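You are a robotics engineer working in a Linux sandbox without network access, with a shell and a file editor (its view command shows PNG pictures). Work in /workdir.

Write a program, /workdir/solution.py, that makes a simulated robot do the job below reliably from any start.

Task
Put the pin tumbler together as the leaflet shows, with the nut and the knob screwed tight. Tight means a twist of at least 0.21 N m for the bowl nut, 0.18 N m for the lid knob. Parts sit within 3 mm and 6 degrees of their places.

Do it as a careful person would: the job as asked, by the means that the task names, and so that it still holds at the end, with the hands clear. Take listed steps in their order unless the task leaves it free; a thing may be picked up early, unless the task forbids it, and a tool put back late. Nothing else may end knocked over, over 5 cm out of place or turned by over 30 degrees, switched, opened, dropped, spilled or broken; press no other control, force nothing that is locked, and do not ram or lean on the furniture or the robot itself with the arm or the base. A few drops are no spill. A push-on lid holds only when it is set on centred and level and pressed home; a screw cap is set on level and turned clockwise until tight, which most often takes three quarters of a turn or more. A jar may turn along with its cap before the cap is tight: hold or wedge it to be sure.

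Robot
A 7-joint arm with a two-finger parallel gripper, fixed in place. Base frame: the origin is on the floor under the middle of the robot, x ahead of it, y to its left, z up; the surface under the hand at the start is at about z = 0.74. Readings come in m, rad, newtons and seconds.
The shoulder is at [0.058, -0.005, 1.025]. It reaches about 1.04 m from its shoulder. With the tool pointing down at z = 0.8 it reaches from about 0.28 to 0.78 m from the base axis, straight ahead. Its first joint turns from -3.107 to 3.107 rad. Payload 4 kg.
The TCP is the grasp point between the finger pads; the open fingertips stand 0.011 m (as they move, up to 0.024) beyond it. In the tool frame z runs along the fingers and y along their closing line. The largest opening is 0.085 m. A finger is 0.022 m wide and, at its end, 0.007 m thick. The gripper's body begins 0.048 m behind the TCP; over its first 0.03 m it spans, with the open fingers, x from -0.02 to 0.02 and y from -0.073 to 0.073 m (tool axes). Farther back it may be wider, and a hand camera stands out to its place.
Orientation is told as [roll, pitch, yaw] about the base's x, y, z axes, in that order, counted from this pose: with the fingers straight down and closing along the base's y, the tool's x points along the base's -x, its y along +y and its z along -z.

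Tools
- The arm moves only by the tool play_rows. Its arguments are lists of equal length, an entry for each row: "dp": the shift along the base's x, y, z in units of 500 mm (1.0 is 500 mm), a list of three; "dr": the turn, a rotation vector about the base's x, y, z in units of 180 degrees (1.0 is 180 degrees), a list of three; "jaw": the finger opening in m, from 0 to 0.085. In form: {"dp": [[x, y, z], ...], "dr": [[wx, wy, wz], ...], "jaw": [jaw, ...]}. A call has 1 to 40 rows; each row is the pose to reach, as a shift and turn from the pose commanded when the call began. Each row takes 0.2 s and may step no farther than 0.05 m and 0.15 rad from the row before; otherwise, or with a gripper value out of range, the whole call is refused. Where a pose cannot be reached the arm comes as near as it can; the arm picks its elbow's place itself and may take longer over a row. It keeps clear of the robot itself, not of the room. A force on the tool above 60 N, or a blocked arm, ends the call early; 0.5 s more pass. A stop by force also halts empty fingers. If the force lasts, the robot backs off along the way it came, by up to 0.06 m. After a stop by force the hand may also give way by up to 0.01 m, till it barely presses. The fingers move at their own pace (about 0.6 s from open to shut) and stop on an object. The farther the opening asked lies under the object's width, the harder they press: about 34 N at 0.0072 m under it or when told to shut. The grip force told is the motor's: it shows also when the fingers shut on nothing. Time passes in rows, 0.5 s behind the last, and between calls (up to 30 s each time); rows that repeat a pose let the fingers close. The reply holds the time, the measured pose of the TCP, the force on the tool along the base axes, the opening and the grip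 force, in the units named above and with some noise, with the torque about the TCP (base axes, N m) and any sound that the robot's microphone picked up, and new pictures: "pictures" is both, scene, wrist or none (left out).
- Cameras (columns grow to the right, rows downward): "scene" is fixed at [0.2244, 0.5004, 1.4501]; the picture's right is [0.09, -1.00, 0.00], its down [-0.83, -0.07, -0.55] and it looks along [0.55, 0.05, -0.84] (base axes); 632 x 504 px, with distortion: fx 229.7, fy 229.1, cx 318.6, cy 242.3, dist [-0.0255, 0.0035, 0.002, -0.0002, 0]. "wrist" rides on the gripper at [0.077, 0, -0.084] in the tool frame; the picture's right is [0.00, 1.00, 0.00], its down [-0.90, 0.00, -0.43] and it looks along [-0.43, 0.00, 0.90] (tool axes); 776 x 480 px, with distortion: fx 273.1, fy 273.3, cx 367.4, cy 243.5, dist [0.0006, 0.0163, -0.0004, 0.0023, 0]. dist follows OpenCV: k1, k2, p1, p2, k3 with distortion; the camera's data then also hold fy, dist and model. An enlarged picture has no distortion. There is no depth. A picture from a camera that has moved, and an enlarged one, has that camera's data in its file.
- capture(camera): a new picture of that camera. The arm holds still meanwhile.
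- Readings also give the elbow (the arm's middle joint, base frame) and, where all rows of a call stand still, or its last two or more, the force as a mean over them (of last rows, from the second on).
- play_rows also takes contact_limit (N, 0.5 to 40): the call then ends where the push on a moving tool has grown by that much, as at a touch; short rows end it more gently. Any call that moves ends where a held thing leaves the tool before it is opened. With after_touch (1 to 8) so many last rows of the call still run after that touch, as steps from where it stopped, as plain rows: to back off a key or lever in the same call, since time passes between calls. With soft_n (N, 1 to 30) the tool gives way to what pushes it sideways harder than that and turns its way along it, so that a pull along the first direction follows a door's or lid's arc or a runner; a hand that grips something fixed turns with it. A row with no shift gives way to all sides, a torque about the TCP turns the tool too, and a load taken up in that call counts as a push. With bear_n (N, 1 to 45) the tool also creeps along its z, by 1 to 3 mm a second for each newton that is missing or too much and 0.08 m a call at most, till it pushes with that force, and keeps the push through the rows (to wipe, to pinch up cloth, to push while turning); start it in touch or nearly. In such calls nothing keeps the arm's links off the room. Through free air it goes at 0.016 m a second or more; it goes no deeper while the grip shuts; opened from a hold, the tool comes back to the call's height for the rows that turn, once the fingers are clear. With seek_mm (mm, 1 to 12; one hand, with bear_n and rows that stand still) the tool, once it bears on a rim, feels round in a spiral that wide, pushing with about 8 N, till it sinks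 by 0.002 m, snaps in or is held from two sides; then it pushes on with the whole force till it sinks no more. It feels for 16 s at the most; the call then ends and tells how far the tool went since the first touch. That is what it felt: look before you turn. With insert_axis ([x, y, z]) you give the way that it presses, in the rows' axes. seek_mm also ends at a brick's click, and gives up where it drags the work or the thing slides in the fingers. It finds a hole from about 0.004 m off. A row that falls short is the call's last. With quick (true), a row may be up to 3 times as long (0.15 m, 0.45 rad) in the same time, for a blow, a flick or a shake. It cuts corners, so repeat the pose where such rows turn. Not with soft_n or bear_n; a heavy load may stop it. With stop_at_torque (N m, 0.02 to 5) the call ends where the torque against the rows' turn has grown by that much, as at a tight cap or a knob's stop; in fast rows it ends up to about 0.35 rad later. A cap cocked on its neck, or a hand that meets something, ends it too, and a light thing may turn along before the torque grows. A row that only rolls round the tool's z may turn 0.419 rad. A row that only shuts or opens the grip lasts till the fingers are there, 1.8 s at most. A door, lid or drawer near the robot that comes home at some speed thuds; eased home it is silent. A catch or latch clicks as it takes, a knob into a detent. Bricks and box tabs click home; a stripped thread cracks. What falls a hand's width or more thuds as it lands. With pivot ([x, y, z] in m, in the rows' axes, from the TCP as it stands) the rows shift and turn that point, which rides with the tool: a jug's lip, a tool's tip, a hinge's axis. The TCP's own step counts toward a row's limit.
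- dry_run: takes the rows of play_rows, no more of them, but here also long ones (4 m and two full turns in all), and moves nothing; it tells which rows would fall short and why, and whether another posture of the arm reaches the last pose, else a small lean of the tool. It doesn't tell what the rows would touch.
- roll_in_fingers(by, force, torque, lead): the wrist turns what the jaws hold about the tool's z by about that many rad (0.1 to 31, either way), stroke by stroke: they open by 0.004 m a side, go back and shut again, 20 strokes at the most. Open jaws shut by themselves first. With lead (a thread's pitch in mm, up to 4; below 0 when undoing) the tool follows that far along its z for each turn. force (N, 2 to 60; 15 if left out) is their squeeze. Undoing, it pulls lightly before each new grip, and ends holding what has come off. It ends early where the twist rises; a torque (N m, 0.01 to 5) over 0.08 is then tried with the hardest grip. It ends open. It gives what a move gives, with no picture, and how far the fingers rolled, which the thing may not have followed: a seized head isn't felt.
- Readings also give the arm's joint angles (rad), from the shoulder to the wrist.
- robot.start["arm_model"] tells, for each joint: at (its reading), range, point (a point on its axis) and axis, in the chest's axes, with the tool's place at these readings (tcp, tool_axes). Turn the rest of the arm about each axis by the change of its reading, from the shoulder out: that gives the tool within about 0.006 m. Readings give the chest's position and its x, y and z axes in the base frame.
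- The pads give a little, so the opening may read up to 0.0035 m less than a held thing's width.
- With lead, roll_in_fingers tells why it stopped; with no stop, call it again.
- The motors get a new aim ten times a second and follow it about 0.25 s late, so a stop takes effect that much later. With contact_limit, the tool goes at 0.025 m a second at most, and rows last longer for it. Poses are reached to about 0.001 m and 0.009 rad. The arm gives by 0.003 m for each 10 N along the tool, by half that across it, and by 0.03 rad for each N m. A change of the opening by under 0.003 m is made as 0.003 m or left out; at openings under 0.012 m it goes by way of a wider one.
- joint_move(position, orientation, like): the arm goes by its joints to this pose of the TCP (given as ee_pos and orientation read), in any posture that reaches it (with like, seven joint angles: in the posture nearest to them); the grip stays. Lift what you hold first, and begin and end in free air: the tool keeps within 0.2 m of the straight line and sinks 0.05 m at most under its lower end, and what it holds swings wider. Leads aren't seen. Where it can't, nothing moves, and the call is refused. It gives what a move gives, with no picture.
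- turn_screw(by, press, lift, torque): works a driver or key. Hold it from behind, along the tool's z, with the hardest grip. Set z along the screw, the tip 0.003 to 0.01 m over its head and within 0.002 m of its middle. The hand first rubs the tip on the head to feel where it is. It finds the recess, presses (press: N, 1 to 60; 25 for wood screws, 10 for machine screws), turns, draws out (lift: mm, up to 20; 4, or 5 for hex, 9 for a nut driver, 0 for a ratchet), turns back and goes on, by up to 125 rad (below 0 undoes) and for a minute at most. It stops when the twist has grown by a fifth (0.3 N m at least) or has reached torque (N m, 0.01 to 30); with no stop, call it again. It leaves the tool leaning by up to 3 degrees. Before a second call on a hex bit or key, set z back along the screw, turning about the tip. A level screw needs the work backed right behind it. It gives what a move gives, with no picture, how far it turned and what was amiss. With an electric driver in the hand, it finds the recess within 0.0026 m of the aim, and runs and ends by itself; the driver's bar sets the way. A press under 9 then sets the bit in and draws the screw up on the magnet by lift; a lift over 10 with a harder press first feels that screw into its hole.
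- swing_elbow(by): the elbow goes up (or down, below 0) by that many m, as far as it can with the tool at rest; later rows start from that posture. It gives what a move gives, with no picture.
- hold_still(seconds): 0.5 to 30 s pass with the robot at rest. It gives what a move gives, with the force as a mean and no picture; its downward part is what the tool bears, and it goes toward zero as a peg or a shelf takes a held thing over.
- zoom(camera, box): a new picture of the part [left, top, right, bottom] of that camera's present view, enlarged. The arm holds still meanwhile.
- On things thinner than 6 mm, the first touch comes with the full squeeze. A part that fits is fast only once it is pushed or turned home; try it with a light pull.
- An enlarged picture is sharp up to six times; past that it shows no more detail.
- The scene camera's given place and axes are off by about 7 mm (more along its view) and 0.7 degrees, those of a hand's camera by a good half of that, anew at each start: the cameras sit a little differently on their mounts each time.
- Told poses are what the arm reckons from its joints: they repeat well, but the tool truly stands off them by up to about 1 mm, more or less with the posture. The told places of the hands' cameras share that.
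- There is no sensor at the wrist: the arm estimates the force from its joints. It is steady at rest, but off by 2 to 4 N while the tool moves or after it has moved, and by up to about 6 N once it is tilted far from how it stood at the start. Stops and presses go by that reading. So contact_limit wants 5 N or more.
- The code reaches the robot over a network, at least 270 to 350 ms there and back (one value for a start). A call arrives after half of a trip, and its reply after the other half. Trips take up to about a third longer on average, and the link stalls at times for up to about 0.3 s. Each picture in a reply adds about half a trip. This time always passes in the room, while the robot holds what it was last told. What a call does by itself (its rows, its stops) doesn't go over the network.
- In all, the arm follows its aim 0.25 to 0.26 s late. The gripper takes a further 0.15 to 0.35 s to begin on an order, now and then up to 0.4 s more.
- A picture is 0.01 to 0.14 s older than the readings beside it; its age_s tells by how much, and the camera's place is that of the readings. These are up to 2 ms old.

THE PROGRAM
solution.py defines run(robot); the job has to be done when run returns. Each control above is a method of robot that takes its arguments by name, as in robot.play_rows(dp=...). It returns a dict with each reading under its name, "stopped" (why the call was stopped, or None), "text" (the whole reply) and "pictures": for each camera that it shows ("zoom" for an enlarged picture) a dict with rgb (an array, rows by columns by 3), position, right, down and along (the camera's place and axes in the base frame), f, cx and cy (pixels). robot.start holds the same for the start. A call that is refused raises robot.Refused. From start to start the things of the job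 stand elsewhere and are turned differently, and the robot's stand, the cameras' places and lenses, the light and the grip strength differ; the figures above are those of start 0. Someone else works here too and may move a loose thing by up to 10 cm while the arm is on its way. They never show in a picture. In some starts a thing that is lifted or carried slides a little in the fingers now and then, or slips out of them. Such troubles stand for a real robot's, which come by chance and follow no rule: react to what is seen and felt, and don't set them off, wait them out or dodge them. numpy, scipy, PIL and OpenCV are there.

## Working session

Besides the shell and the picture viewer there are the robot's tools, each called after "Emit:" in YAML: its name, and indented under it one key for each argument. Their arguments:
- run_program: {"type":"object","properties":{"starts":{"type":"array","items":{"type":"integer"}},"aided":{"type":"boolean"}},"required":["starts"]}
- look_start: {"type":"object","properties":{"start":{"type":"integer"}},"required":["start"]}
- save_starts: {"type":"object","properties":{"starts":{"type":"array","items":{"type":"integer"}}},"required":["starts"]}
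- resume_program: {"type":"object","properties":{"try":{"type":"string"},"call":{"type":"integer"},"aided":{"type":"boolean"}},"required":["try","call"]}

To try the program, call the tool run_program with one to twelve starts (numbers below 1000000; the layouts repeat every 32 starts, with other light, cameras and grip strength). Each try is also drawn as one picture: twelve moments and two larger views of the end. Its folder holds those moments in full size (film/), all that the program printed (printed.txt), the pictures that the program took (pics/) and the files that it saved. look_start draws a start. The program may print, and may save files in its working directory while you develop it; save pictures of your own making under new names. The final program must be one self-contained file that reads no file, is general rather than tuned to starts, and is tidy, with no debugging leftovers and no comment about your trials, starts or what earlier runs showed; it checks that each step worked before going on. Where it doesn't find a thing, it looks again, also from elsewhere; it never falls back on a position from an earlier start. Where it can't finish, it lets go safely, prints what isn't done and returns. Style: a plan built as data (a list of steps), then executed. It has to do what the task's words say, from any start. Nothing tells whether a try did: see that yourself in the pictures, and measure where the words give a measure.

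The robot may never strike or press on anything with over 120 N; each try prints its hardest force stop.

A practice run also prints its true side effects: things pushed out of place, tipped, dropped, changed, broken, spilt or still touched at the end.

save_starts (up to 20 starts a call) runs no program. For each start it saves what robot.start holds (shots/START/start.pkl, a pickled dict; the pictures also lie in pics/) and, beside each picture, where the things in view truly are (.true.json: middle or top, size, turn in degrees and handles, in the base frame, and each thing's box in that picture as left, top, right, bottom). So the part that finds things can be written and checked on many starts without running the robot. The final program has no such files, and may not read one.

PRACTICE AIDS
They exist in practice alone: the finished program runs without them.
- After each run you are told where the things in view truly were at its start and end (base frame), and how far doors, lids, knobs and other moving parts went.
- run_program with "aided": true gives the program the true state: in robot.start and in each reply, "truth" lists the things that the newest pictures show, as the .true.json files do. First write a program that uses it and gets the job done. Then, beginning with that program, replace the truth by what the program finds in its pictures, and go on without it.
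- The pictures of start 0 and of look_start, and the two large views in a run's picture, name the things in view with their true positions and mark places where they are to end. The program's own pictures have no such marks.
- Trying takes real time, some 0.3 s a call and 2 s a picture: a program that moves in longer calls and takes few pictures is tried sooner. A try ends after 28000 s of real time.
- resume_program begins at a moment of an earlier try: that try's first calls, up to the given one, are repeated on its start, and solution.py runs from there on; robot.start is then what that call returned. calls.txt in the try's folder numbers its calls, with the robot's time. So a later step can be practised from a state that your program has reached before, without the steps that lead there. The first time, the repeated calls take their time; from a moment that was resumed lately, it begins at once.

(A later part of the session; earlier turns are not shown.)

```bash
cd /workdir && ls && wc -l src/*.py dev/*.py && cat src/10_head.py src/20_arm.py
```

```text
dev
pics
runs
shots
solution.py
src
start0
   100 src/10_head.py
   161 src/20_arm.py
   218 src/30_see.py
    70 src/35_spot.py
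   172 src/40_parts.py
    94 src/50_grip.py
   343 src/60_job.py
    23 dev/e1.py
    30 dev/e2.py
    60 dev/fit0.py
    14 dev/g1.py
    31 dev/g2.py
    37 dev/g3.py
    33 dev/g4.py
    19 dev/h1.py
    21 dev/h2.py
    23 dev/h3.py
    36 dev/h4.py
    19 dev/h5.py
    18 dev/k1.py
    21 dev/k2.py
    52 dev/lib0.py
    71 dev/log.py
    11 dev/meas.py
    12 dev/mont.py
    27 dev/off.py
     4 dev/pic.py
    21 dev/sim.py
    78 dev/x1.py
    40 dev/x2.py
    29 dev/x3.py
    50 dev/x4.py
    19 dev/x5.py
    22 dev/x6.py
    15 dev/x7.py
    52 dev/xc.py
  2046 total
"""Puts the pin tumbler together: springs, deck, bowl, washer, nut, lid and knob.

The hand camera is calibrated on the tumbler's base. Every part is then located by fitting
its outline to pictures: where it stands, how it sits in the fingers and how it came to rest.
Poses are 4 x 4 matrices; a part's origin is the middle of its underside, with z up.
"""
from dataclasses import dataclass
from itertools import product

import cv2
import numpy as np
from scipy.ndimage import map_coordinates
from scipy.spatial.transform import Rotation

MM = 0.001
TABLE = 0.74
UP = np.array([0.0, 0.0, 1.0])
FINGERS_DOWN = np.diag([-1.0, 1.0, -1.0])
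FULLY_OPEN = 0.085


class Trouble(Exception):
    """Something did not work out, so that the step has to be tried again."""


# ---------------------------------------------------------------- poses

def turn(vector):
    return Rotation.from_rotvec(vector).as_matrix()


def turn_vector(matrix):
    return Rotation.from_matrix(matrix).as_rotvec()


def pose_at(position, rotation=None):
    pose = np.eye(4)
    pose[:3, 3] = position
    if rotation is not None:
        pose[:3, :3] = rotation
    return pose


def upright(x, y, z, yaw=0.0):
    return pose_at([x, y, z], turn(UP * yaw))


def shifted(pose, shift):
    return pose_at(pose[:3, 3] + shift, pose[:3, :3])


def spun(pose, angle):
    """The pose turned about its own z."""
    return pose @ upright(0, 0, 0, angle)


def nudge(six):
    """The pose of a shift (first three numbers) and a turn (last three)."""
    return pose_at(six[:3], turn(six[3:]))


def step_between(start, goal):
    """The shift and the turn, along the base's axes, that lead from one pose to the other."""
    return goal[:3, 3] - start[:3, 3], turn_vector(goal[:3, :3] @ start[:3, :3].T)


def stepped(pose, shift, twist):
    return pose_at(pose[:3, 3] + shift, turn(twist) @ pose[:3, :3])


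def carry(pose, points):
    return np.asarray(points) @ pose[:3, :3].T + pose[:3, 3]


def level(angle):
    """The level unit vector at this angle from the base's x."""
    return np.stack([np.cos(angle), np.sin(angle), np.zeros_like(angle)], axis=-1)


def wrap(angle, period=2 * np.pi):
    return (angle + period / 2) % period - period / 2


def yaw_of(pose):
    return np.arctan2(pose[1, 0] - pose[0, 1], pose[0, 0] + pose[1, 1])


def tilt_of(pose):
    return np.arccos(np.clip(pose[2, 2], -1, 1))


def apart(a, b):
    """The level distance between two points."""
    return np.hypot(a[0] - b[0], a[1] - b[1])


def unit(vectors):
    return vectors / np.maximum(np.linalg.norm(vectors, axis=-1, keepdims=True), 1e-12)


# ---------------------------------------------------------------- the arm

SHOULDER = np.array([0.06, 0.0, 1.025])
UPPER_ARM, FOREARM, WRIST_TO_TCP = 0.4208, 0.3143, 0.3095
STRETCH = 0.728
PALM = -0.048


def fingertip(opening):
    """How far the fingertips stand beyond the TCP at this opening."""
    return np.interp(opening, [0, 0.02, 0.035, 0.05, 0.065, 0.085],
                     np.array([24.2, 23.8, 22.6, 20.5, 17.3, 11.0]) * MM)


def bearing(point):
    """The direction in which a point lies, seen from the shoulder."""
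    return np.arctan2(point[1] - SHOULDER[1], point[0] - SHOULDER[0])


def hand(heading, lean=0.0, toward=0.0):
    """The tool's rotation with its camera side at `heading` and its tip leaning `toward`."""
    return turn(level(toward - np.pi / 2) * lean) @ turn(UP * (heading + np.pi)) @ FINGERS_DOWN


def swing_and_heading(pose):
    """Splits the tool's rotation into a lean and a heading within the wrist's one turn."""
    axis = np.cross(-UP, pose[:3, 2])
    swing = unit(axis) * np.arccos(np.clip(-pose[2, 2], -1, 1))
    side = turn(-swing) @ pose[:3, 0]
    outward = bearing(pose[:3, 3])
    return swing, outward + wrap(np.arctan2(side[1], side[0]) - outward)


def wrist_twist(pose):
    return swing_and_heading(pose)[1] - bearing(pose[:3, 3])


def to_wrist(pose):
    """The vector from the shoulder to the wrist."""
    return pose[:3, 3] - WRIST_TO_TCP * pose[:3, 2] - SHOULDER


def in_reach(pose):
    return np.linalg.norm(to_wrist(pose)) <= STRETCH


def wrist_bend(pose):
    """The angle between forearm and tool with the elbow up. A straight wrist moves badly."""
    span = min(np.linalg.norm(to_wrist(pose)), STRETCH)
    droop = np.arccos((span ** 2 + FOREARM ** 2 - UPPER_ARM ** 2) / (2 * span * FOREARM))
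    forearm = turn(unit(np.cross(UP, to_wrist(pose))) * droop) @ unit(to_wrist(pose))
    return np.arccos(np.clip(forearm @ pose[:3, 2], -1, 1))


def drawn_in(pose, radius):
    """The pose, shifted toward the robot till it is within this distance of the shoulder."""
    beyond = max(apart(pose[:3, 3], SHOULDER) - radius, 0)
    return shifted(pose, -level(bearing(pose[:3, 3])) * beyond)


def reaching(pose):
    """The pose, leaning outward about the TCP as far as it takes to reach it."""
    for lean in np.arange(0, 0.6, 0.02):
        leaning = stepped(pose, 0, level(bearing(pose[:3, 3]) - np.pi / 2) * lean)
        if in_reach(leaning):
            break
    return leaning


class Arm:
    """Moves the tool. `pose` is what the readings tell, `aim` what the rows have asked for."""

    def __init__(self, robot):
        self.robot = robot
        self.jaw = FULLY_OPEN
        self.note(robot.start)

    def note(self, reply, aim=None):
        self.reply = reply
        rotation = Rotation.from_euler("xyz", reply["orientation"]).as_matrix() @ FINGERS_DOWN
        self.pose = pose_at(reply["ee_pos"], rotation)
        self.opening = reply["opening"]
        self.aim = self.pose
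        if aim is not None and not reply["stopped"]:
            shift, twist = step_between(aim, self.pose)
            if np.linalg.norm(shift) < 2 * MM and np.linalg.norm(twist) < 0.02:
                self.aim = stepped(aim, 0.3 * shift, 0.3 * twist)
        return reply

    @property
    def position(self):
        return self.pose[:3, 3].copy()

    def play(self, shifts, turns=None, **options):
        """Plays rows given in metres and radians."""
        shifts = np.array(shifts, float)
        turns = np.zeros_like(shifts) if turns is None else np.array(turns, float)
        reply = self.robot.play_rows(dp=(shifts / 0.5).tolist(), dr=(turns / np.pi).tolist(),
                                     jaw=[float(self.jaw)] * len(shifts), **options)
        return self.note(reply, stepped(self.aim, shifts[-1], turns[-1]))

    def follow(self, *goals, pace=1.0, **options):
        """Goes through these poses on straight lines, starting and ending gently."""
        keys = np.array([[*pose[:3, 3], *swing, heading] for pose in (self.aim, *goals)
                         for swing, heading in [swing_and_heading(pose)]])
        legs = np.diff(keys, axis=0)
        turning = np.linalg.norm(legs[:, 3:6], axis=1) + abs(legs[:, 6])
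        effort = np.maximum(np.linalg.norm(legs[:, :3], axis=1) / 0.042, turning / 0.135) / pace
        marks = np.concatenate([[0], np.cumsum(effort + 1e-6)])
        count = int(np.ceil(marks[-1])) + (2 if marks[-1] > 0.3 else 0)
        speed = np.minimum(1, np.minimum(np.arange(count, 0, -1), np.arange(1, count + 1)) / 3)
        along = np.cumsum(speed) / speed.sum() * marks[-1]
        rows = np.array([np.interp(along, marks, column) for column in keys.T]).T
        poses = [pose_at(row[:3], turn(row[3:6]) @ hand(row[6])) for row in rows]
        while poses:
            steps = [step_between(self.aim, pose) for pose in poses[:40]]
            wide = [i for i, (_, twist) in enumerate(steps) if np.linalg.norm(twist) > 2.9]
            steps = steps[:wide[0]] if wide else steps
            if self.play(*zip(*steps), **options)["stopped"]:
                break
            poses = poses[len(steps):]
        return self.reply

    def settle(self, goal, point=(0, 0, 0), within=0.45 * MM):
        """Trims away the level miss that the servos leave at a point riding with the tool."""
        for _ in range(3):
            miss = (carry(goal, point) - carry(self.pose, point)) * [1, 1, 0]
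            if np.linalg.norm(miss) < within:
                return
            self.play([0.8 * miss])

    def set_jaw(self, jaw):
        self.jaw = jaw
        return self.play([[0, 0, 0]] * 2)

    def slide(self, shift, step=0.01, **options):
        """Shifts the tool straight, without turning it."""
        shift = np.asarray(shift, float)
        count = int(np.clip(np.ceil(np.linalg.norm(shift) / step), 1, 40))
        return self.play(np.outer(np.arange(1, count + 1) / count, shift), **options)

    def roll(self, by, torque, lead):
        """Turns what stands between the jaws; tells whether the twist has stopped that."""
        reply = self.note(self.robot.roll_in_fingers(by=float(by), force=20, torque=torque,
                                                     lead=float(np.copysign(lead, by))))
        self.jaw = self.opening
        return "rose to the torque" in reply["text"] or "turns too hard" in reply["text"]

    def raise_elbow(self):
        if abs(self.reply["joint angles"][2]) > 0.7:
            self.note(self.robot.swing_elbow(by=0.2))

    def unfold(self, goal):
        """Goes by the joints into the elbow-up posture with the wrist in mid-range."""
        like = [bearing(goal[:3, 3]), 0.5, 0.0, 1.2, 0.0, 1.4, wrist_twist(goal)]
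        angles = Rotation.from_matrix(goal[:3, :3] @ FINGERS_DOWN).as_euler("xyz")
        self.note(self.robot.joint_move(position=goal[:3, 3].tolist(),
                                        orientation=angles.tolist(),
                                        like=[float(angle) for angle in like]))
```

```bash
cd /workdir && cat src/30_see.py src/35_spot.py
```

```text
# ---------------------------------------------------------------- pictures

FAINTEST_EDGE = 1.5


class View:
    """A picture of the hand camera, with the camera's and the tool's pose."""

    def __init__(self, picture, mount, correction, opening):
        self.rgb = np.asarray(picture["rgb"])
        self.size = np.array(self.rgb.shape[1::-1])
        self.focal = np.array([picture["f"], picture.get("fy", picture["f"])])
        self.centre = np.array([picture["cx"], picture["cy"]])
        self.dist = picture.get("dist")
        self.told = told_pose(picture)
        self.tool = self.told @ np.linalg.inv(mount)
        self.pose = self.told @ correction
        self.opening = opening
        self.smooth = cv2.GaussianBlur(self.rgb.astype(np.float32), (0, 0), 1.0)

    @property
    def position(self):
        return self.pose[:3, 3]

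    def project(self, points, pose=None):
        pose = self.pose if pose is None else pose
        local = (points - pose[:3, 3]) @ pose[:3, :3]
        flat = np.clip(local[..., :2] / np.maximum(local[..., 2:], 1e-3), -3, 3)
        if self.dist is not None:
            k1, k2, p1, p2, k3 = self.dist
            x, y = flat[..., 0], flat[..., 1]
            r2 = x * x + y * y
            gain = 1 + r2 * (k1 + r2 * (k2 + r2 * k3))
            flat = np.stack([x * gain + 2 * p1 * x * y + p2 * (r2 + 2 * x * x),
                             y * gain + p1 * (r2 + 2 * y * y) + 2 * p2 * x * y], axis=-1)
        return flat * self.focal + self.centre

    def shows(self, points):
        """Which of these points are inside the picture and not behind the gripper."""
        pixels = self.project(points)
        seen = np.all((pixels > 3) & (pixels < self.size - 4), axis=-1)
        to_tool = np.linalg.inv(self.tool)
        eye = carry(to_tool, self.position)
        rays = carry(to_tool, points) - eye + 1e-9
        for low, high in gripper_boxes(self.opening):
            a, b = (low - eye) / rays, (high - eye) / rays
            enter, leave = np.minimum(a, b).max(axis=-1), np.maximum(a, b).min(axis=-1)
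            seen &= (enter > leave) | (enter > 1)
        return seen

    def edges_across(self, pixels, normals, reach):
        """The offset along each normal of the best colour edge, and whether there is one."""
        steps = np.arange(-reach - 1, reach + 1.01, 0.5)
        along = normals[:, ::-1] * [1, -1]
        profile = 0
        for side in (-1.5, 0, 1.5):
            spots = (pixels + side * along)[:, None] + normals[:, None] * steps[:, None]
            profile += np.stack([map_coordinates(self.smooth[..., c], spots.T[::-1], order=1,
                                                 mode="nearest").T for c in range(3)], -1) / 3
        slope = np.linalg.norm(profile[:, 2:] - profile[:, :-2], axis=-1)
        steps = steps[1:-1]
        before, here, after = slope[:, :-2], slope[:, 1:-1], slope[:, 2:]
        peaks = np.where((here >= before) & (here >= after), here, 0)
        best = np.argmax(peaks * np.exp(-(steps[1:-1] / reach) ** 2), axis=1)
        a, b, c = (values[np.arange(len(best)), best] for values in (before, peaks, after))
        offset = steps[1:-1][best] + 0.25 * (a - c) / np.minimum(a - 2 * b + c, -1e-3)
        return offset, b > FAINTEST_EDGE

    def edge_field(self, blur):
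        """Per pixel, the strength of the colour edge (0 to 1) with twice its direction."""
        image = cv2.GaussianBlur(self.smooth, (0, 0), blur)
        gx, gy = (cv2.Sobel(image, cv2.CV_32F, *order) * blur / 8 for order in ((1, 0), (0, 1)))
        doubled = np.stack([(gx * gx - gy * gy).sum(-1), 2 * (gx * gy).sum(-1)], axis=-1)
        strength = np.sqrt(np.linalg.norm(doubled, axis=-1, keepdims=True))
        return unit(doubled) * strength / (strength + 3 * FAINTEST_EDGE)


def told_pose(picture):
    axes = np.column_stack([picture["right"], picture["down"], picture["along"]])
    return pose_at(picture["position"], Rotation.from_matrix(axes).as_matrix())


def gripper_boxes(opening):
    """Boxes in the tool frame, as (low, high) corners, round the fingers, links and palm."""
    tip, gap = fingertip(opening), opening / 2 - 0.5 * MM
    boxes = [([-0.012, gap, -0.03], [0.012, gap + 0.010, tip + MM]),
             ([-0.015, gap, -0.03], [0.015, gap + 0.018, tip - 0.018]),
             ([-0.021, gap + 0.004, -0.09], [0.021, gap + 0.036, tip - 0.038]),
             ([-0.021, 0.0, -0.09], [0.021, 0.045, PALM])]
    mirror = np.array([1, -1, 1])
    return [(np.array(low) * side, np.array(high) * side)
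            for low, high in boxes for side in (1, mirror)]


# ---------------------------------------------------------------- outlines

@dataclass
class Outline:
    """Points on a part's edges. One counts only where its `facing` points at the camera."""
    points: np.ndarray
    tangents: np.ndarray
    facing: np.ndarray

    def __add__(self, other):
        return Outline(np.vstack([self.points, other.points]),
                       np.vstack([self.tangents, other.tangents]),
                       np.vstack([self.facing, other.facing]))

    def moved(self, pose):
        return Outline(carry(pose, self.points), self.tangents @ pose[:3, :3].T,
                       self.facing @ pose[:3, :3].T)

    def seen_in(self, view, pose):
        """The points that this view shows of the part at this pose, their pixels and normals."""
        placed = self.moved(pose)
        toward = (placed.facing * unit(view.position - placed.points)).sum(axis=1)
        seen = view.shows(placed.points) & ((toward > 0.04) | ~self.facing.any(axis=1))
        pixels = view.project(placed.points[seen])
        along = unit(view.project(placed.points[seen] + 1e-5 * placed.tangents[seen]) - pixels)
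        return self.points[seen], pixels, along[:, ::-1] * [1, -1]


def ring(radius, z, count=48, side=0, slope=0.0, lobes=0, swell=0.0):
    """A level ring (mm); with side 1 or -1 only its part near to or far from the camera."""
    angles = np.arange(count) * 2 * np.pi / count

    def curve(at):
        return (level(at) * (radius + swell * np.cos(lobes * at))[:, None] + z * UP) * MM

    tangents = unit(curve(angles + 1e-4) - curve(angles - 1e-4))
    return Outline(curve(angles), tangents, side * np.cross(tangents, UP) + slope * UP)


def frame(length, width, z, count=16):
    """A level rectangle (mm)."""
    corners = np.array([[x * length / 2, y * width / 2, z]
                        for x, y in ((1, 1), (-1, 1), (-1, -1), (1, -1))]) * MM
    sides = np.roll(corners, -1, axis=0) - corners
    points = (corners + np.linspace(0.1, 0.9, count)[:, None, None] * sides).reshape(-1, 3)
    return Outline(points, np.tile(unit(sides), (count, 1)), np.zeros_like(points))


def repeated(outline, places):
    copies = [outline.moved(pose_at(place)) for place in places]
    return sum(copies[1:], copies[0])


# ---------------------------------------------------------------- fitting

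def grid(step, *spans):
    """Shifts in these steps, as far as each of the spans (vectors) reaches either way."""
    counts = [round(np.linalg.norm(span) / step) for span in spans]
    return np.array([sum(k * step * unit(np.asarray(span)) for k, span in zip(ks, spans))
                     for ks in product(*(range(-count, count + 1) for count in counts))])


def best_of(views, outline, poses, shifts, step):
    """Among these poses, with each of the shifts, the one whose outline lies best on edges."""
    scores = np.zeros((len(poses), len(shifts)))
    for view in views:
        distance = np.linalg.norm(carry(poses[0], outline.points.mean(axis=0)) - view.position)
        edges = view.edge_field(max(1.0, 0.6 * step * view.focal[0] / distance))
        for score, pose in zip(scores, poses):
            points, _, normals = outline.seen_in(view, pose)
            doubled = np.stack([normals[:, 0] ** 2 - normals[:, 1] ** 2, 2 * normals.prod(axis=1)], -1)
            pixels = view.project(carry(pose, points) + shifts[:, None])
            pixels = np.clip(np.rint(pixels), 0, view.size - 1).astype(int)
            agreement = (edges[pixels[..., 1], pixels[..., 0]] * doubled).sum(axis=-1)
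            score += np.maximum(agreement, -0.1).sum(axis=1) / max(len(points), 30)
    best_pose, best_shift = np.unravel_index(scores.argmax(), scores.shape)
    return shifted(poses[best_pose], shifts[best_shift])


def fit(views, outline, pose, spread, reaches=(6, 4, 2.5, 2.5), camera_spread=None):
    """Snaps the outline onto the edges in the views.

    `spread` tells how far the pose may be off, along and about its own axes. With
    `camera_spread` the camera's place on its mount is fitted too. Gives the pose, the share
    of the outline that lies on edges, and the camera's correction.
    """
    spread = np.concatenate([spread, np.zeros(6) if camera_spread is None else camera_spread])
    free = np.flatnonzero(spread)
    scaled = np.zeros(len(free))
    starts = [view.pose for view in views]

    def unpack(values):
        full = np.zeros(12)
        full[free] = values * spread[free]
        return pose @ nudge(full[:6]), nudge(full[6:])

    def misses(values):
        placed, correction = unpack(values)
        return np.concatenate([
            ((view.project(carry(placed, points), start @ correction) - found) * normals).sum(1)
            for view, start, (points, found, normals) in zip(views, starts, matches)])

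    for reach in reaches:
        placed, correction = unpack(scaled)
        matches, expected = [], 0
        for view, start in zip(views, starts):
            view.pose = start @ correction
            points, pixels, normals = outline.seen_in(view, placed)
            expected += len(points)
            if len(points) < 12:
                return placed, 0.0, correction
            offset, ok = view.edges_across(pixels, normals, reach)
            matches.append((points[ok], (pixels + normals * offset[:, None])[ok], normals[ok]))
        for _ in range(4):
            miss = misses(scaled)
            slopes = np.column_stack([(misses(scaled + 1e-3 * axis) - miss) / 1e-3
                                      for axis in np.eye(len(free))])
            weights = 1 / (1 + (miss / max(0.7, reach / 4)) ** 2)
            normal = slopes.T @ (slopes * weights[:, None]) + 4 * np.eye(len(free))
            scaled -= np.linalg.solve(normal, slopes.T @ (weights * miss) + 4 * scaled)
    placed, correction = unpack(scaled)
    return placed, np.sum(abs(misses(scaled)) < 1.2) / expected, correction


# ---------------------------------------------------------------- spotting things on the mat

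CELL = 0.003


def ramp(value, low, high):
    return np.clip((value - low) / (high - low), 0, 1)


def colour_shares(rgb):
    """For each colour's name, how much (0 to 1) each pixel has that colour."""
    r, g, b = np.moveaxis(rgb + 4.0, -1, 0)
    blue = ramp(b / g, 1.25, 1.5)
    green = ramp(g / r, 1.22, 1.4) * (1 - blue)
    red = ramp(r / g, 1.5, 1.8)
    return dict(blue=blue, green=green, red=red, plain=np.clip(1 - blue - green - red, 0, 1))


@dataclass
class Patch:
    """How a thing looks from above: a disc, or with a `length` a bar, at some height."""
    colour: str
    width: float
    height: float
    length: float = 0.0

    def stencils(self, yaw):
        """Weights for the cells inside the patch and for those just round it."""
        cells = int(max(self.length, self.width) / CELL * 0.6) + 6
        x, y = np.meshgrid(*[np.arange(-cells, cells + 1) * CELL] * 2)
        along, across = x * np.cos(yaw) + y * np.sin(yaw), y * np.cos(yaw) - x * np.sin(yaw)
        beyond = np.hypot(x, y) - self.width / 2
        if self.length:
            beyond = np.maximum(abs(along) - self.length / 2, abs(across) - self.width / 2)
        inside, border = (beyond < -MM) & (beyond > -0.02), (beyond > 3 * MM) & (beyond < 0.012)
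        return [(mask / mask.sum()).astype(np.float32) for mask in (inside, border)]


def spots(views, patch, count=4):
    """Level poses on the table where the views show this patch with the mat round it."""
    corner = np.mean([view.position for view in views], axis=0) - [0.6, 0.6, 0]
    x, y = np.meshgrid(*[corner[axis] + np.arange(400) * CELL for axis in (0, 1)])
    points = np.stack([x, y, np.full_like(x, TABLE + patch.height)], axis=-1)
    seen, coloured, mat = np.zeros((3, *x.shape), np.float32)
    for view in views:
        shown = view.shows(points)
        pixels = view.project(points).astype(np.float32)
        shares = colour_shares(cv2.remap(view.smooth, pixels, None, cv2.INTER_LINEAR))
        seen += shown
        coloured += shown * shares[patch.colour]
        mat = np.maximum(mat, shown * shares["green"])
    coloured *= (1 - mat) / np.maximum(seen, 1)
    seen = np.minimum(seen, 1)

    def share(layer, stencil):
        return cv2.filter2D(layer, -1, stencil) / np.maximum(cv2.filter2D(seen, -1, stencil), 0.7)

    yaws = np.arange(0, np.pi, 0.06) if patch.length else [0.0]
    scores = np.array([share(coloured, inside) * share(mat, border)
                       for inside, border in map(patch.stencils, yaws)])
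    score = scores.max(axis=0) * (np.hypot(x - SHOULDER[0], y - SHOULDER[1]) < 1.0)
    found, best = [], score.max()
    while len(found) < count and score.max() > max(0.35, 0.55 * best):
        cell = np.unravel_index(score.argmax(), score.shape)
        yaw = yaws[scores[:, cell[0], cell[1]].argmax()]
        found.append(upright(x[cell], y[cell], TABLE, yaw))
        score[np.hypot(x - x[cell], y - y[cell]) < 0.8 * max(patch.width, patch.length)] = 0
    return found
```

```bash
cd /workdir && cat src/40_parts.py src/50_grip.py
```

```text
# ---------------------------------------------------------------- the parts

NEAR, FAR = 1, -1
PEGS = 59.4 * MM * level(np.arange(4) * np.pi / 2)
SPRING_POSTS = [np.array([along, 0, 8]) * MM for along in (-125, -85, -45, -5)]
WASHER_POST = np.array([40, 0, 14]) * MM
NUT_POST = np.array([105, 0, 8]) * MM


@dataclass(eq=False)
class Part:
    """What is known of a kind of part.

    `solids` are tubes (inner radius, outer radius, top; mm) that the hand keeps clear of.
    The jaws close on `width`, `off_axis` from the middle, with their tips `tips` over the
    underside. A part that is not round repeats itself after a turn of `period`.
    """
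    name: str
    patch: Patch
    outline: Outline
    solids: list
    period: float = 0.0
    width: float = 0.0
    tips: float = 0.0
    off_axis: float = 0.0
    weight: float = 0.0

    @property
    def radius(self):
        return max(outer for _, outer, _ in self.solids) * MM

    @property
    def height(self):
        return max(top for _, _, top in self.solids) * MM

    @property
    def jaw(self):
        return max(self.width + 0.016, 0.028)


BASE_RIM = ring(80, 47.2, 96, FAR, -0.128)
BASE = Part("base", Patch("plain", 0.16, 0.048),
            BASE_RIM + ring(76.8, 51.8, 48) + repeated(ring(3, 63, 20), PEGS),
            solids=[(0, 86, 52), (54, 65, 63)], period=np.pi / 2)
SPRING = Part("spring", Patch("plain", 0.019, 0.038),
              ring(9.25, 37.7, 64, FAR, 0.3) + ring(5.55, 37.7, 48, NEAR, 0.3)
              + ring(9.3, 0.3, 48, NEAR, -0.35),
              solids=[(0, 9.5, 38)], width=0.019, tips=0.009)
DECK = Part("motor deck", Patch("plain", 0.15, 0.032),
            ring(75, 32.2, 96) + repeated(ring(4.9, 32.2, 12), PEGS),
            solids=[(0, 75, 33), (0, 7, 151)], period=np.pi / 2, width=0.005, tips=0.113,
            weight=5.5)
BOWL = Part("bowl", Patch("blue", 0.17, 0.084),
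            ring(85, 84, 72) + ring(81.4, 84, 72) + ring(15, 62, 32) + ring(7.3, 62, 24),
            solids=[(81, 85, 84), (0, 15, 62)], width=0.004, tips=0.054, off_axis=0.0832,
            weight=3.5)
WASHER = Part("washer", Patch("plain", 0.032, 0.005),
              ring(15.85, 4.85, 64, FAR, 0.3) + ring(15.85, 0.3, 64, NEAR, -0.3)
              + ring(5.6, 4.85, 32, NEAR, 0.3),
              solids=[(0, 16, 5)], width=0.032, tips=-0.003)
NUT = Part("bowl nut", Patch("plain", 0.032, 0.011),
           ring(15.75, 10.5, 64, FAR, 0.3) + ring(15.75, 1, 64, NEAR, -0.3)
           + ring(5.5, 10.5, 32, NEAR, 0.3),
           solids=[(0, 16, 11)], width=0.0315, tips=0.002)
LID = Part("lid", Patch("plain", 0.174, 0.009),
           ring(87, 9.3, 96) + ring(16, 22, 32) + ring(3.75, 22, 16),
           solids=[(0, 87, 9.5), (0, 17, 22)], width=0.033, tips=0.0115, weight=1.0)
KNOB = Part("lid knob", Patch("red", 0.035, 0.018),
            ring(17.35, 19.6, 96, FAR, 0.3, lobes=6, swell=1.25)
            + ring(17.35, 6.4, 96, NEAR, -0.3, lobes=6, swell=1.25)
            + ring(3.5, 19.6, 32, NEAR, 0.3),
            solids=[(0, 18.5, 20)], period=np.pi / 3, width=0.036, tips=0.006)
BOARD = Part("board", Patch("plain", 0.06, 0.008, length=0.3),
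             frame(300, 60, 8) + repeated(ring(15.8, 5, 16), [WASHER_POST])
             + repeated(ring(15.5, 10, 24), [NUT_POST]),
             solids=[(0, 30, 8), (0, 4, 22)], period=2 * np.pi)


# ---------------------------------------------------------------- the hand camera

GOOD_FIT = 0.65


def best_spin(views, part, pose):
    yaws = np.linspace(-part.period / 2, part.period / 2, 80, endpoint=False)
    return best_of(views, part.outline, [spun(pose, yaw) for yaw in yaws], np.zeros((1, 3)), MM)


def snapped(view, part, pose, spread):
    """The pose near this one at which the part's outline lies on edges, or None."""
    if part.period:
        pose = best_spin([view], part, fit([view], part.outline, pose, [*spread, 0], (6, 4))[0])
    pose, quality, _ = fit([view], part.outline, pose, [*spread, 0.03 * bool(part.period)])
    return pose if quality > GOOD_FIT else None


class Eye:
    """Takes pictures with the hand camera and measures parts in them."""

    def __init__(self, arm):
        self.arm = arm
        self.mounts = []
        self.correction = np.eye(4)
        self.doubt = 8 * MM
        self.wide = self.view_of(arm.robot.start["pictures"]["wrist"])

    def view_of(self, picture):
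        self.mounts.append(np.linalg.inv(self.arm.pose) @ told_pose(picture))
        mounts = np.array(self.mounts)
        self.mount = pose_at(np.median(mounts[:, :3, 3], axis=0),
                             Rotation.from_matrix(mounts[:, :3, :3]).mean().as_matrix())
        return View(picture, self.mount, self.correction, self.arm.opening)

    def look(self):
        return self.view_of(self.arm.robot.capture(camera="wrist")["pictures"]["wrist"])

    def zoom(self, part, pose, margin):
        """An enlarged picture of the part with a margin round it."""
        camera = self.arm.pose @ self.mount @ self.correction
        points = carry(pose, part.outline.points)
        pixels = self.wide.project(points, camera)
        scale = self.wide.focal / max((points.mean(axis=0) - camera[:3, 3]) @ camera[:3, 2], 0.05)
        middle = (pixels.min(axis=0) + pixels.max(axis=0)) / 2
        half = np.maximum(np.ptp(pixels, axis=0) / 2 + margin * scale, 0.055 * scale)
        low = np.clip(middle - half, 0, self.wide.size - 60)
        high = np.clip(middle + half, low + 60, self.wide.size)
        reply = self.arm.robot.zoom(camera="wrist", box=[int(edge) for edge in (*low, *high)])
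        return self.view_of(reply["pictures"]["zoom"])

    def measure(self, part, guess, span, rise=0.0):
        """The pose of a part that stands within `span` of the guess, or None if none does.

        Its height may be off by `rise`.
        """
        view = self.zoom(part, guess, span + rise + 5 * MM)
        step = max(span / 10, 0.5 * MM)
        yaws = np.linspace(-0.08, 0.08, 17) if part.patch.length else [0.0]
        shifts = grid(step, level(0.0) * span, level(np.pi / 2) * span, UP * rise)
        pose = best_of([view], part.outline, [spun(guess, yaw) for yaw in yaws], shifts, step)
        pose = snapped(view, part, pose, [span, span, rise, 0, 0])
        return None if pose is None or abs(pose[2, 3] - guess[2, 3]) > rise + 2 * MM else pose

    def measure_held(self, part, held):
        """The part's pose in the tool frame after a slide in the fingers, or None.

        A large part may have swung as well; on a small one a slight swing does not show.
        """
        view = self.zoom(part, self.arm.pose @ held, 0.015)
        large = part.radius > 0.05
        pads = pose_at([0, 0, fingertip(part.width) - 0.012])
        poses = [view.tool @ pads @ pose_at(np.zeros(3), turn([0, swing, 0]))
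                 @ np.linalg.inv(pads) @ held for swing in grid(0.02, [0.2 * large])[:, 0]]
        shifts = grid(0.5 * MM, view.tool[:3, 0] * 3 * MM * large, UP * 0.012)
        pose = best_of([view], part.outline, poses, shifts, 0.5 * MM)
        spread = np.array([2 * MM, 2 * MM, 3 * MM, 0.05, 0.05]) * [large, large, 1, large, large]
        pose = snapped(view, part, pose, spread)
        return None if pose is None else np.linalg.inv(view.tool) @ pose

    def calibrate(self, views, base):
        """Fits the camera's place on its mount to views of the base; gives the base's pose."""
        leeway = [5 * MM] * 3 + [0.007] * 3
        base, _, rough = fit(views, BASE_RIM, base, [5 * MM, 5 * MM, 0, 0, 0, 0],
                             (40, 30, 20, 12, 6, 3), leeway)
        base, quality, fine = fit(views, BASE.outline, best_spin(views, BASE, base),
                                  [MM, MM, 0, 0, 0, 0.02], (3, 2.5, 2.5), leeway)
        if quality < GOOD_FIT:
            raise Trouble("the base does not show clearly")
        self.correction = self.correction @ rough @ fine
        self.doubt = 0.0
        return base


# ---------------------------------------------------------------- choosing grips

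TWISTS = np.linspace(-2.4, 2.4, 49)
LEANS = np.arange(0, 0.85, 0.05)
PAD_HALF_WIDTH = 0.011
BODY = (np.array([-0.045, -0.045, -0.25]), np.array([0.045, 0.045, -0.078]))
CAMERA = (np.array([0.04, -0.03, -0.11]), np.array([0.10, 0.03, -0.065]))


@dataclass(eq=False)
class Thing:
    """A part, the board's post that it stands on, if any, and its pose or where it was lost."""
    part: Part
    post: np.ndarray = None
    pose: np.ndarray = None
    lost_at: np.ndarray = None

    def lose(self, position):
        self.pose, self.lost_at = None, position

    @property
    def position(self):
        return self.pose[:3, 3]

    def tubes(self):
        """Its solids, as rows of x, y, inner radius, outer radius and top."""
        stretch = max(self.part.patch.length - self.part.patch.width, 0) / 2
        return [(x, y, inner * MM, outer * MM, z + top * MM)
                for x, y, z in carry(self.pose, grid(0.02, level(0.0) * stretch))
                for inner, outer, top in self.part.solids]


def hand_points(opening):
    shares = np.array(list(product(np.linspace(0, 1, 4), repeat=3)))
    return np.vstack([low + shares * (high - low)
                      for low, high in (*gripper_boxes(opening), BODY, CAMERA)])


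def clearance(points, tubes):
    """The least distance between the points and those tubes that stand up among them."""
    x, y, inner, outer, top = tubes[tubes[:, 4] > points[:, 2].min()].T[..., None]
    radial = np.hypot(points[:, 0] - x, points[:, 1] - y)
    beside = np.maximum(np.maximum(inner - radial, radial - outer), 0)
    return np.hypot(beside, np.maximum(points[:, 2] - top, 0)).min(initial=1.0)


def grip_on(thing, pose, twist, lean=0.0, side=0):
    """The tool's pose for holding the thing, with the tip leaning toward the camera's side."""
    part, heading = thing.part, bearing(pose[:3, 3]) + twist
    rotation = hand(heading, lean, heading)
    across, closing, along = rotation.T
    tips = max(part.tips, part.height - 0.034 * np.cos(lean) + 0.010 * np.sin(lean))
    if thing.post is None:
        tips = max(tips, MM)
    behind = max(5 * MM, PAD_HALF_WIDTH * np.cos(lean) * (1 - np.sin(lean)))
    corner = pose[:3, 3] + UP * tips - level(heading) * behind + closing * side * part.off_axis
    return pose_at(corner + PAD_HALF_WIDTH * across - fingertip(part.width) * along, rotation)


def over(part, grip):
    """The grip, raised till the fingertips are above the part."""
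    return shifted(grip, UP * (part.height - part.tips + 0.012))


def choose_grip(thing, goal, tubes):
    """The grip that clears the tubes and reaches both thing and goal with the least lean."""
    sides = (1, -1) if thing.part.off_axis else (0,)
    points = hand_points(thing.part.jaw)
    leans = [lean for lean in LEANS
             if any(in_reach(shifted(grip_on(thing, goal, twist, lean, side), UP * 0.005))
                    for twist in TWISTS for side in sides)]
    options = []
    for twist, side in product(TWISTS, sides):
        for lean in leans:
            grip = grip_on(thing, thing.pose, twist, lean, side)
            if in_reach(over(thing.part, grip)):
                tight = max(0.015 - clearance(carry(grip, points), tubes), 0) / 0.015
                options.append((4 * lean + 0.15 * abs(twist) + 6 * tight ** 2, grip))
                break
    if not options:
        raise Trouble(f"the {thing.part.name} is out of reach")
    return min(options, key=lambda option: option[0])[1]


def choose_yaw(goal, held, period):
    """The goal, turned by a whole number of periods, at which the arm holds the part best."""
    def strain(pose):
        tool = pose @ np.linalg.inv(held)
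        beyond = max(np.linalg.norm(to_wrist(tool)) - STRETCH + 0.004, 0)
        return abs(wrist_twist(tool)) + 500 * beyond + 10 * max(0.5 - wrist_bend(tool), 0)

    return min((spun(goal, yaw) for yaw in np.arange(0, 2 * np.pi, period or 0.1)), key=strain)
```

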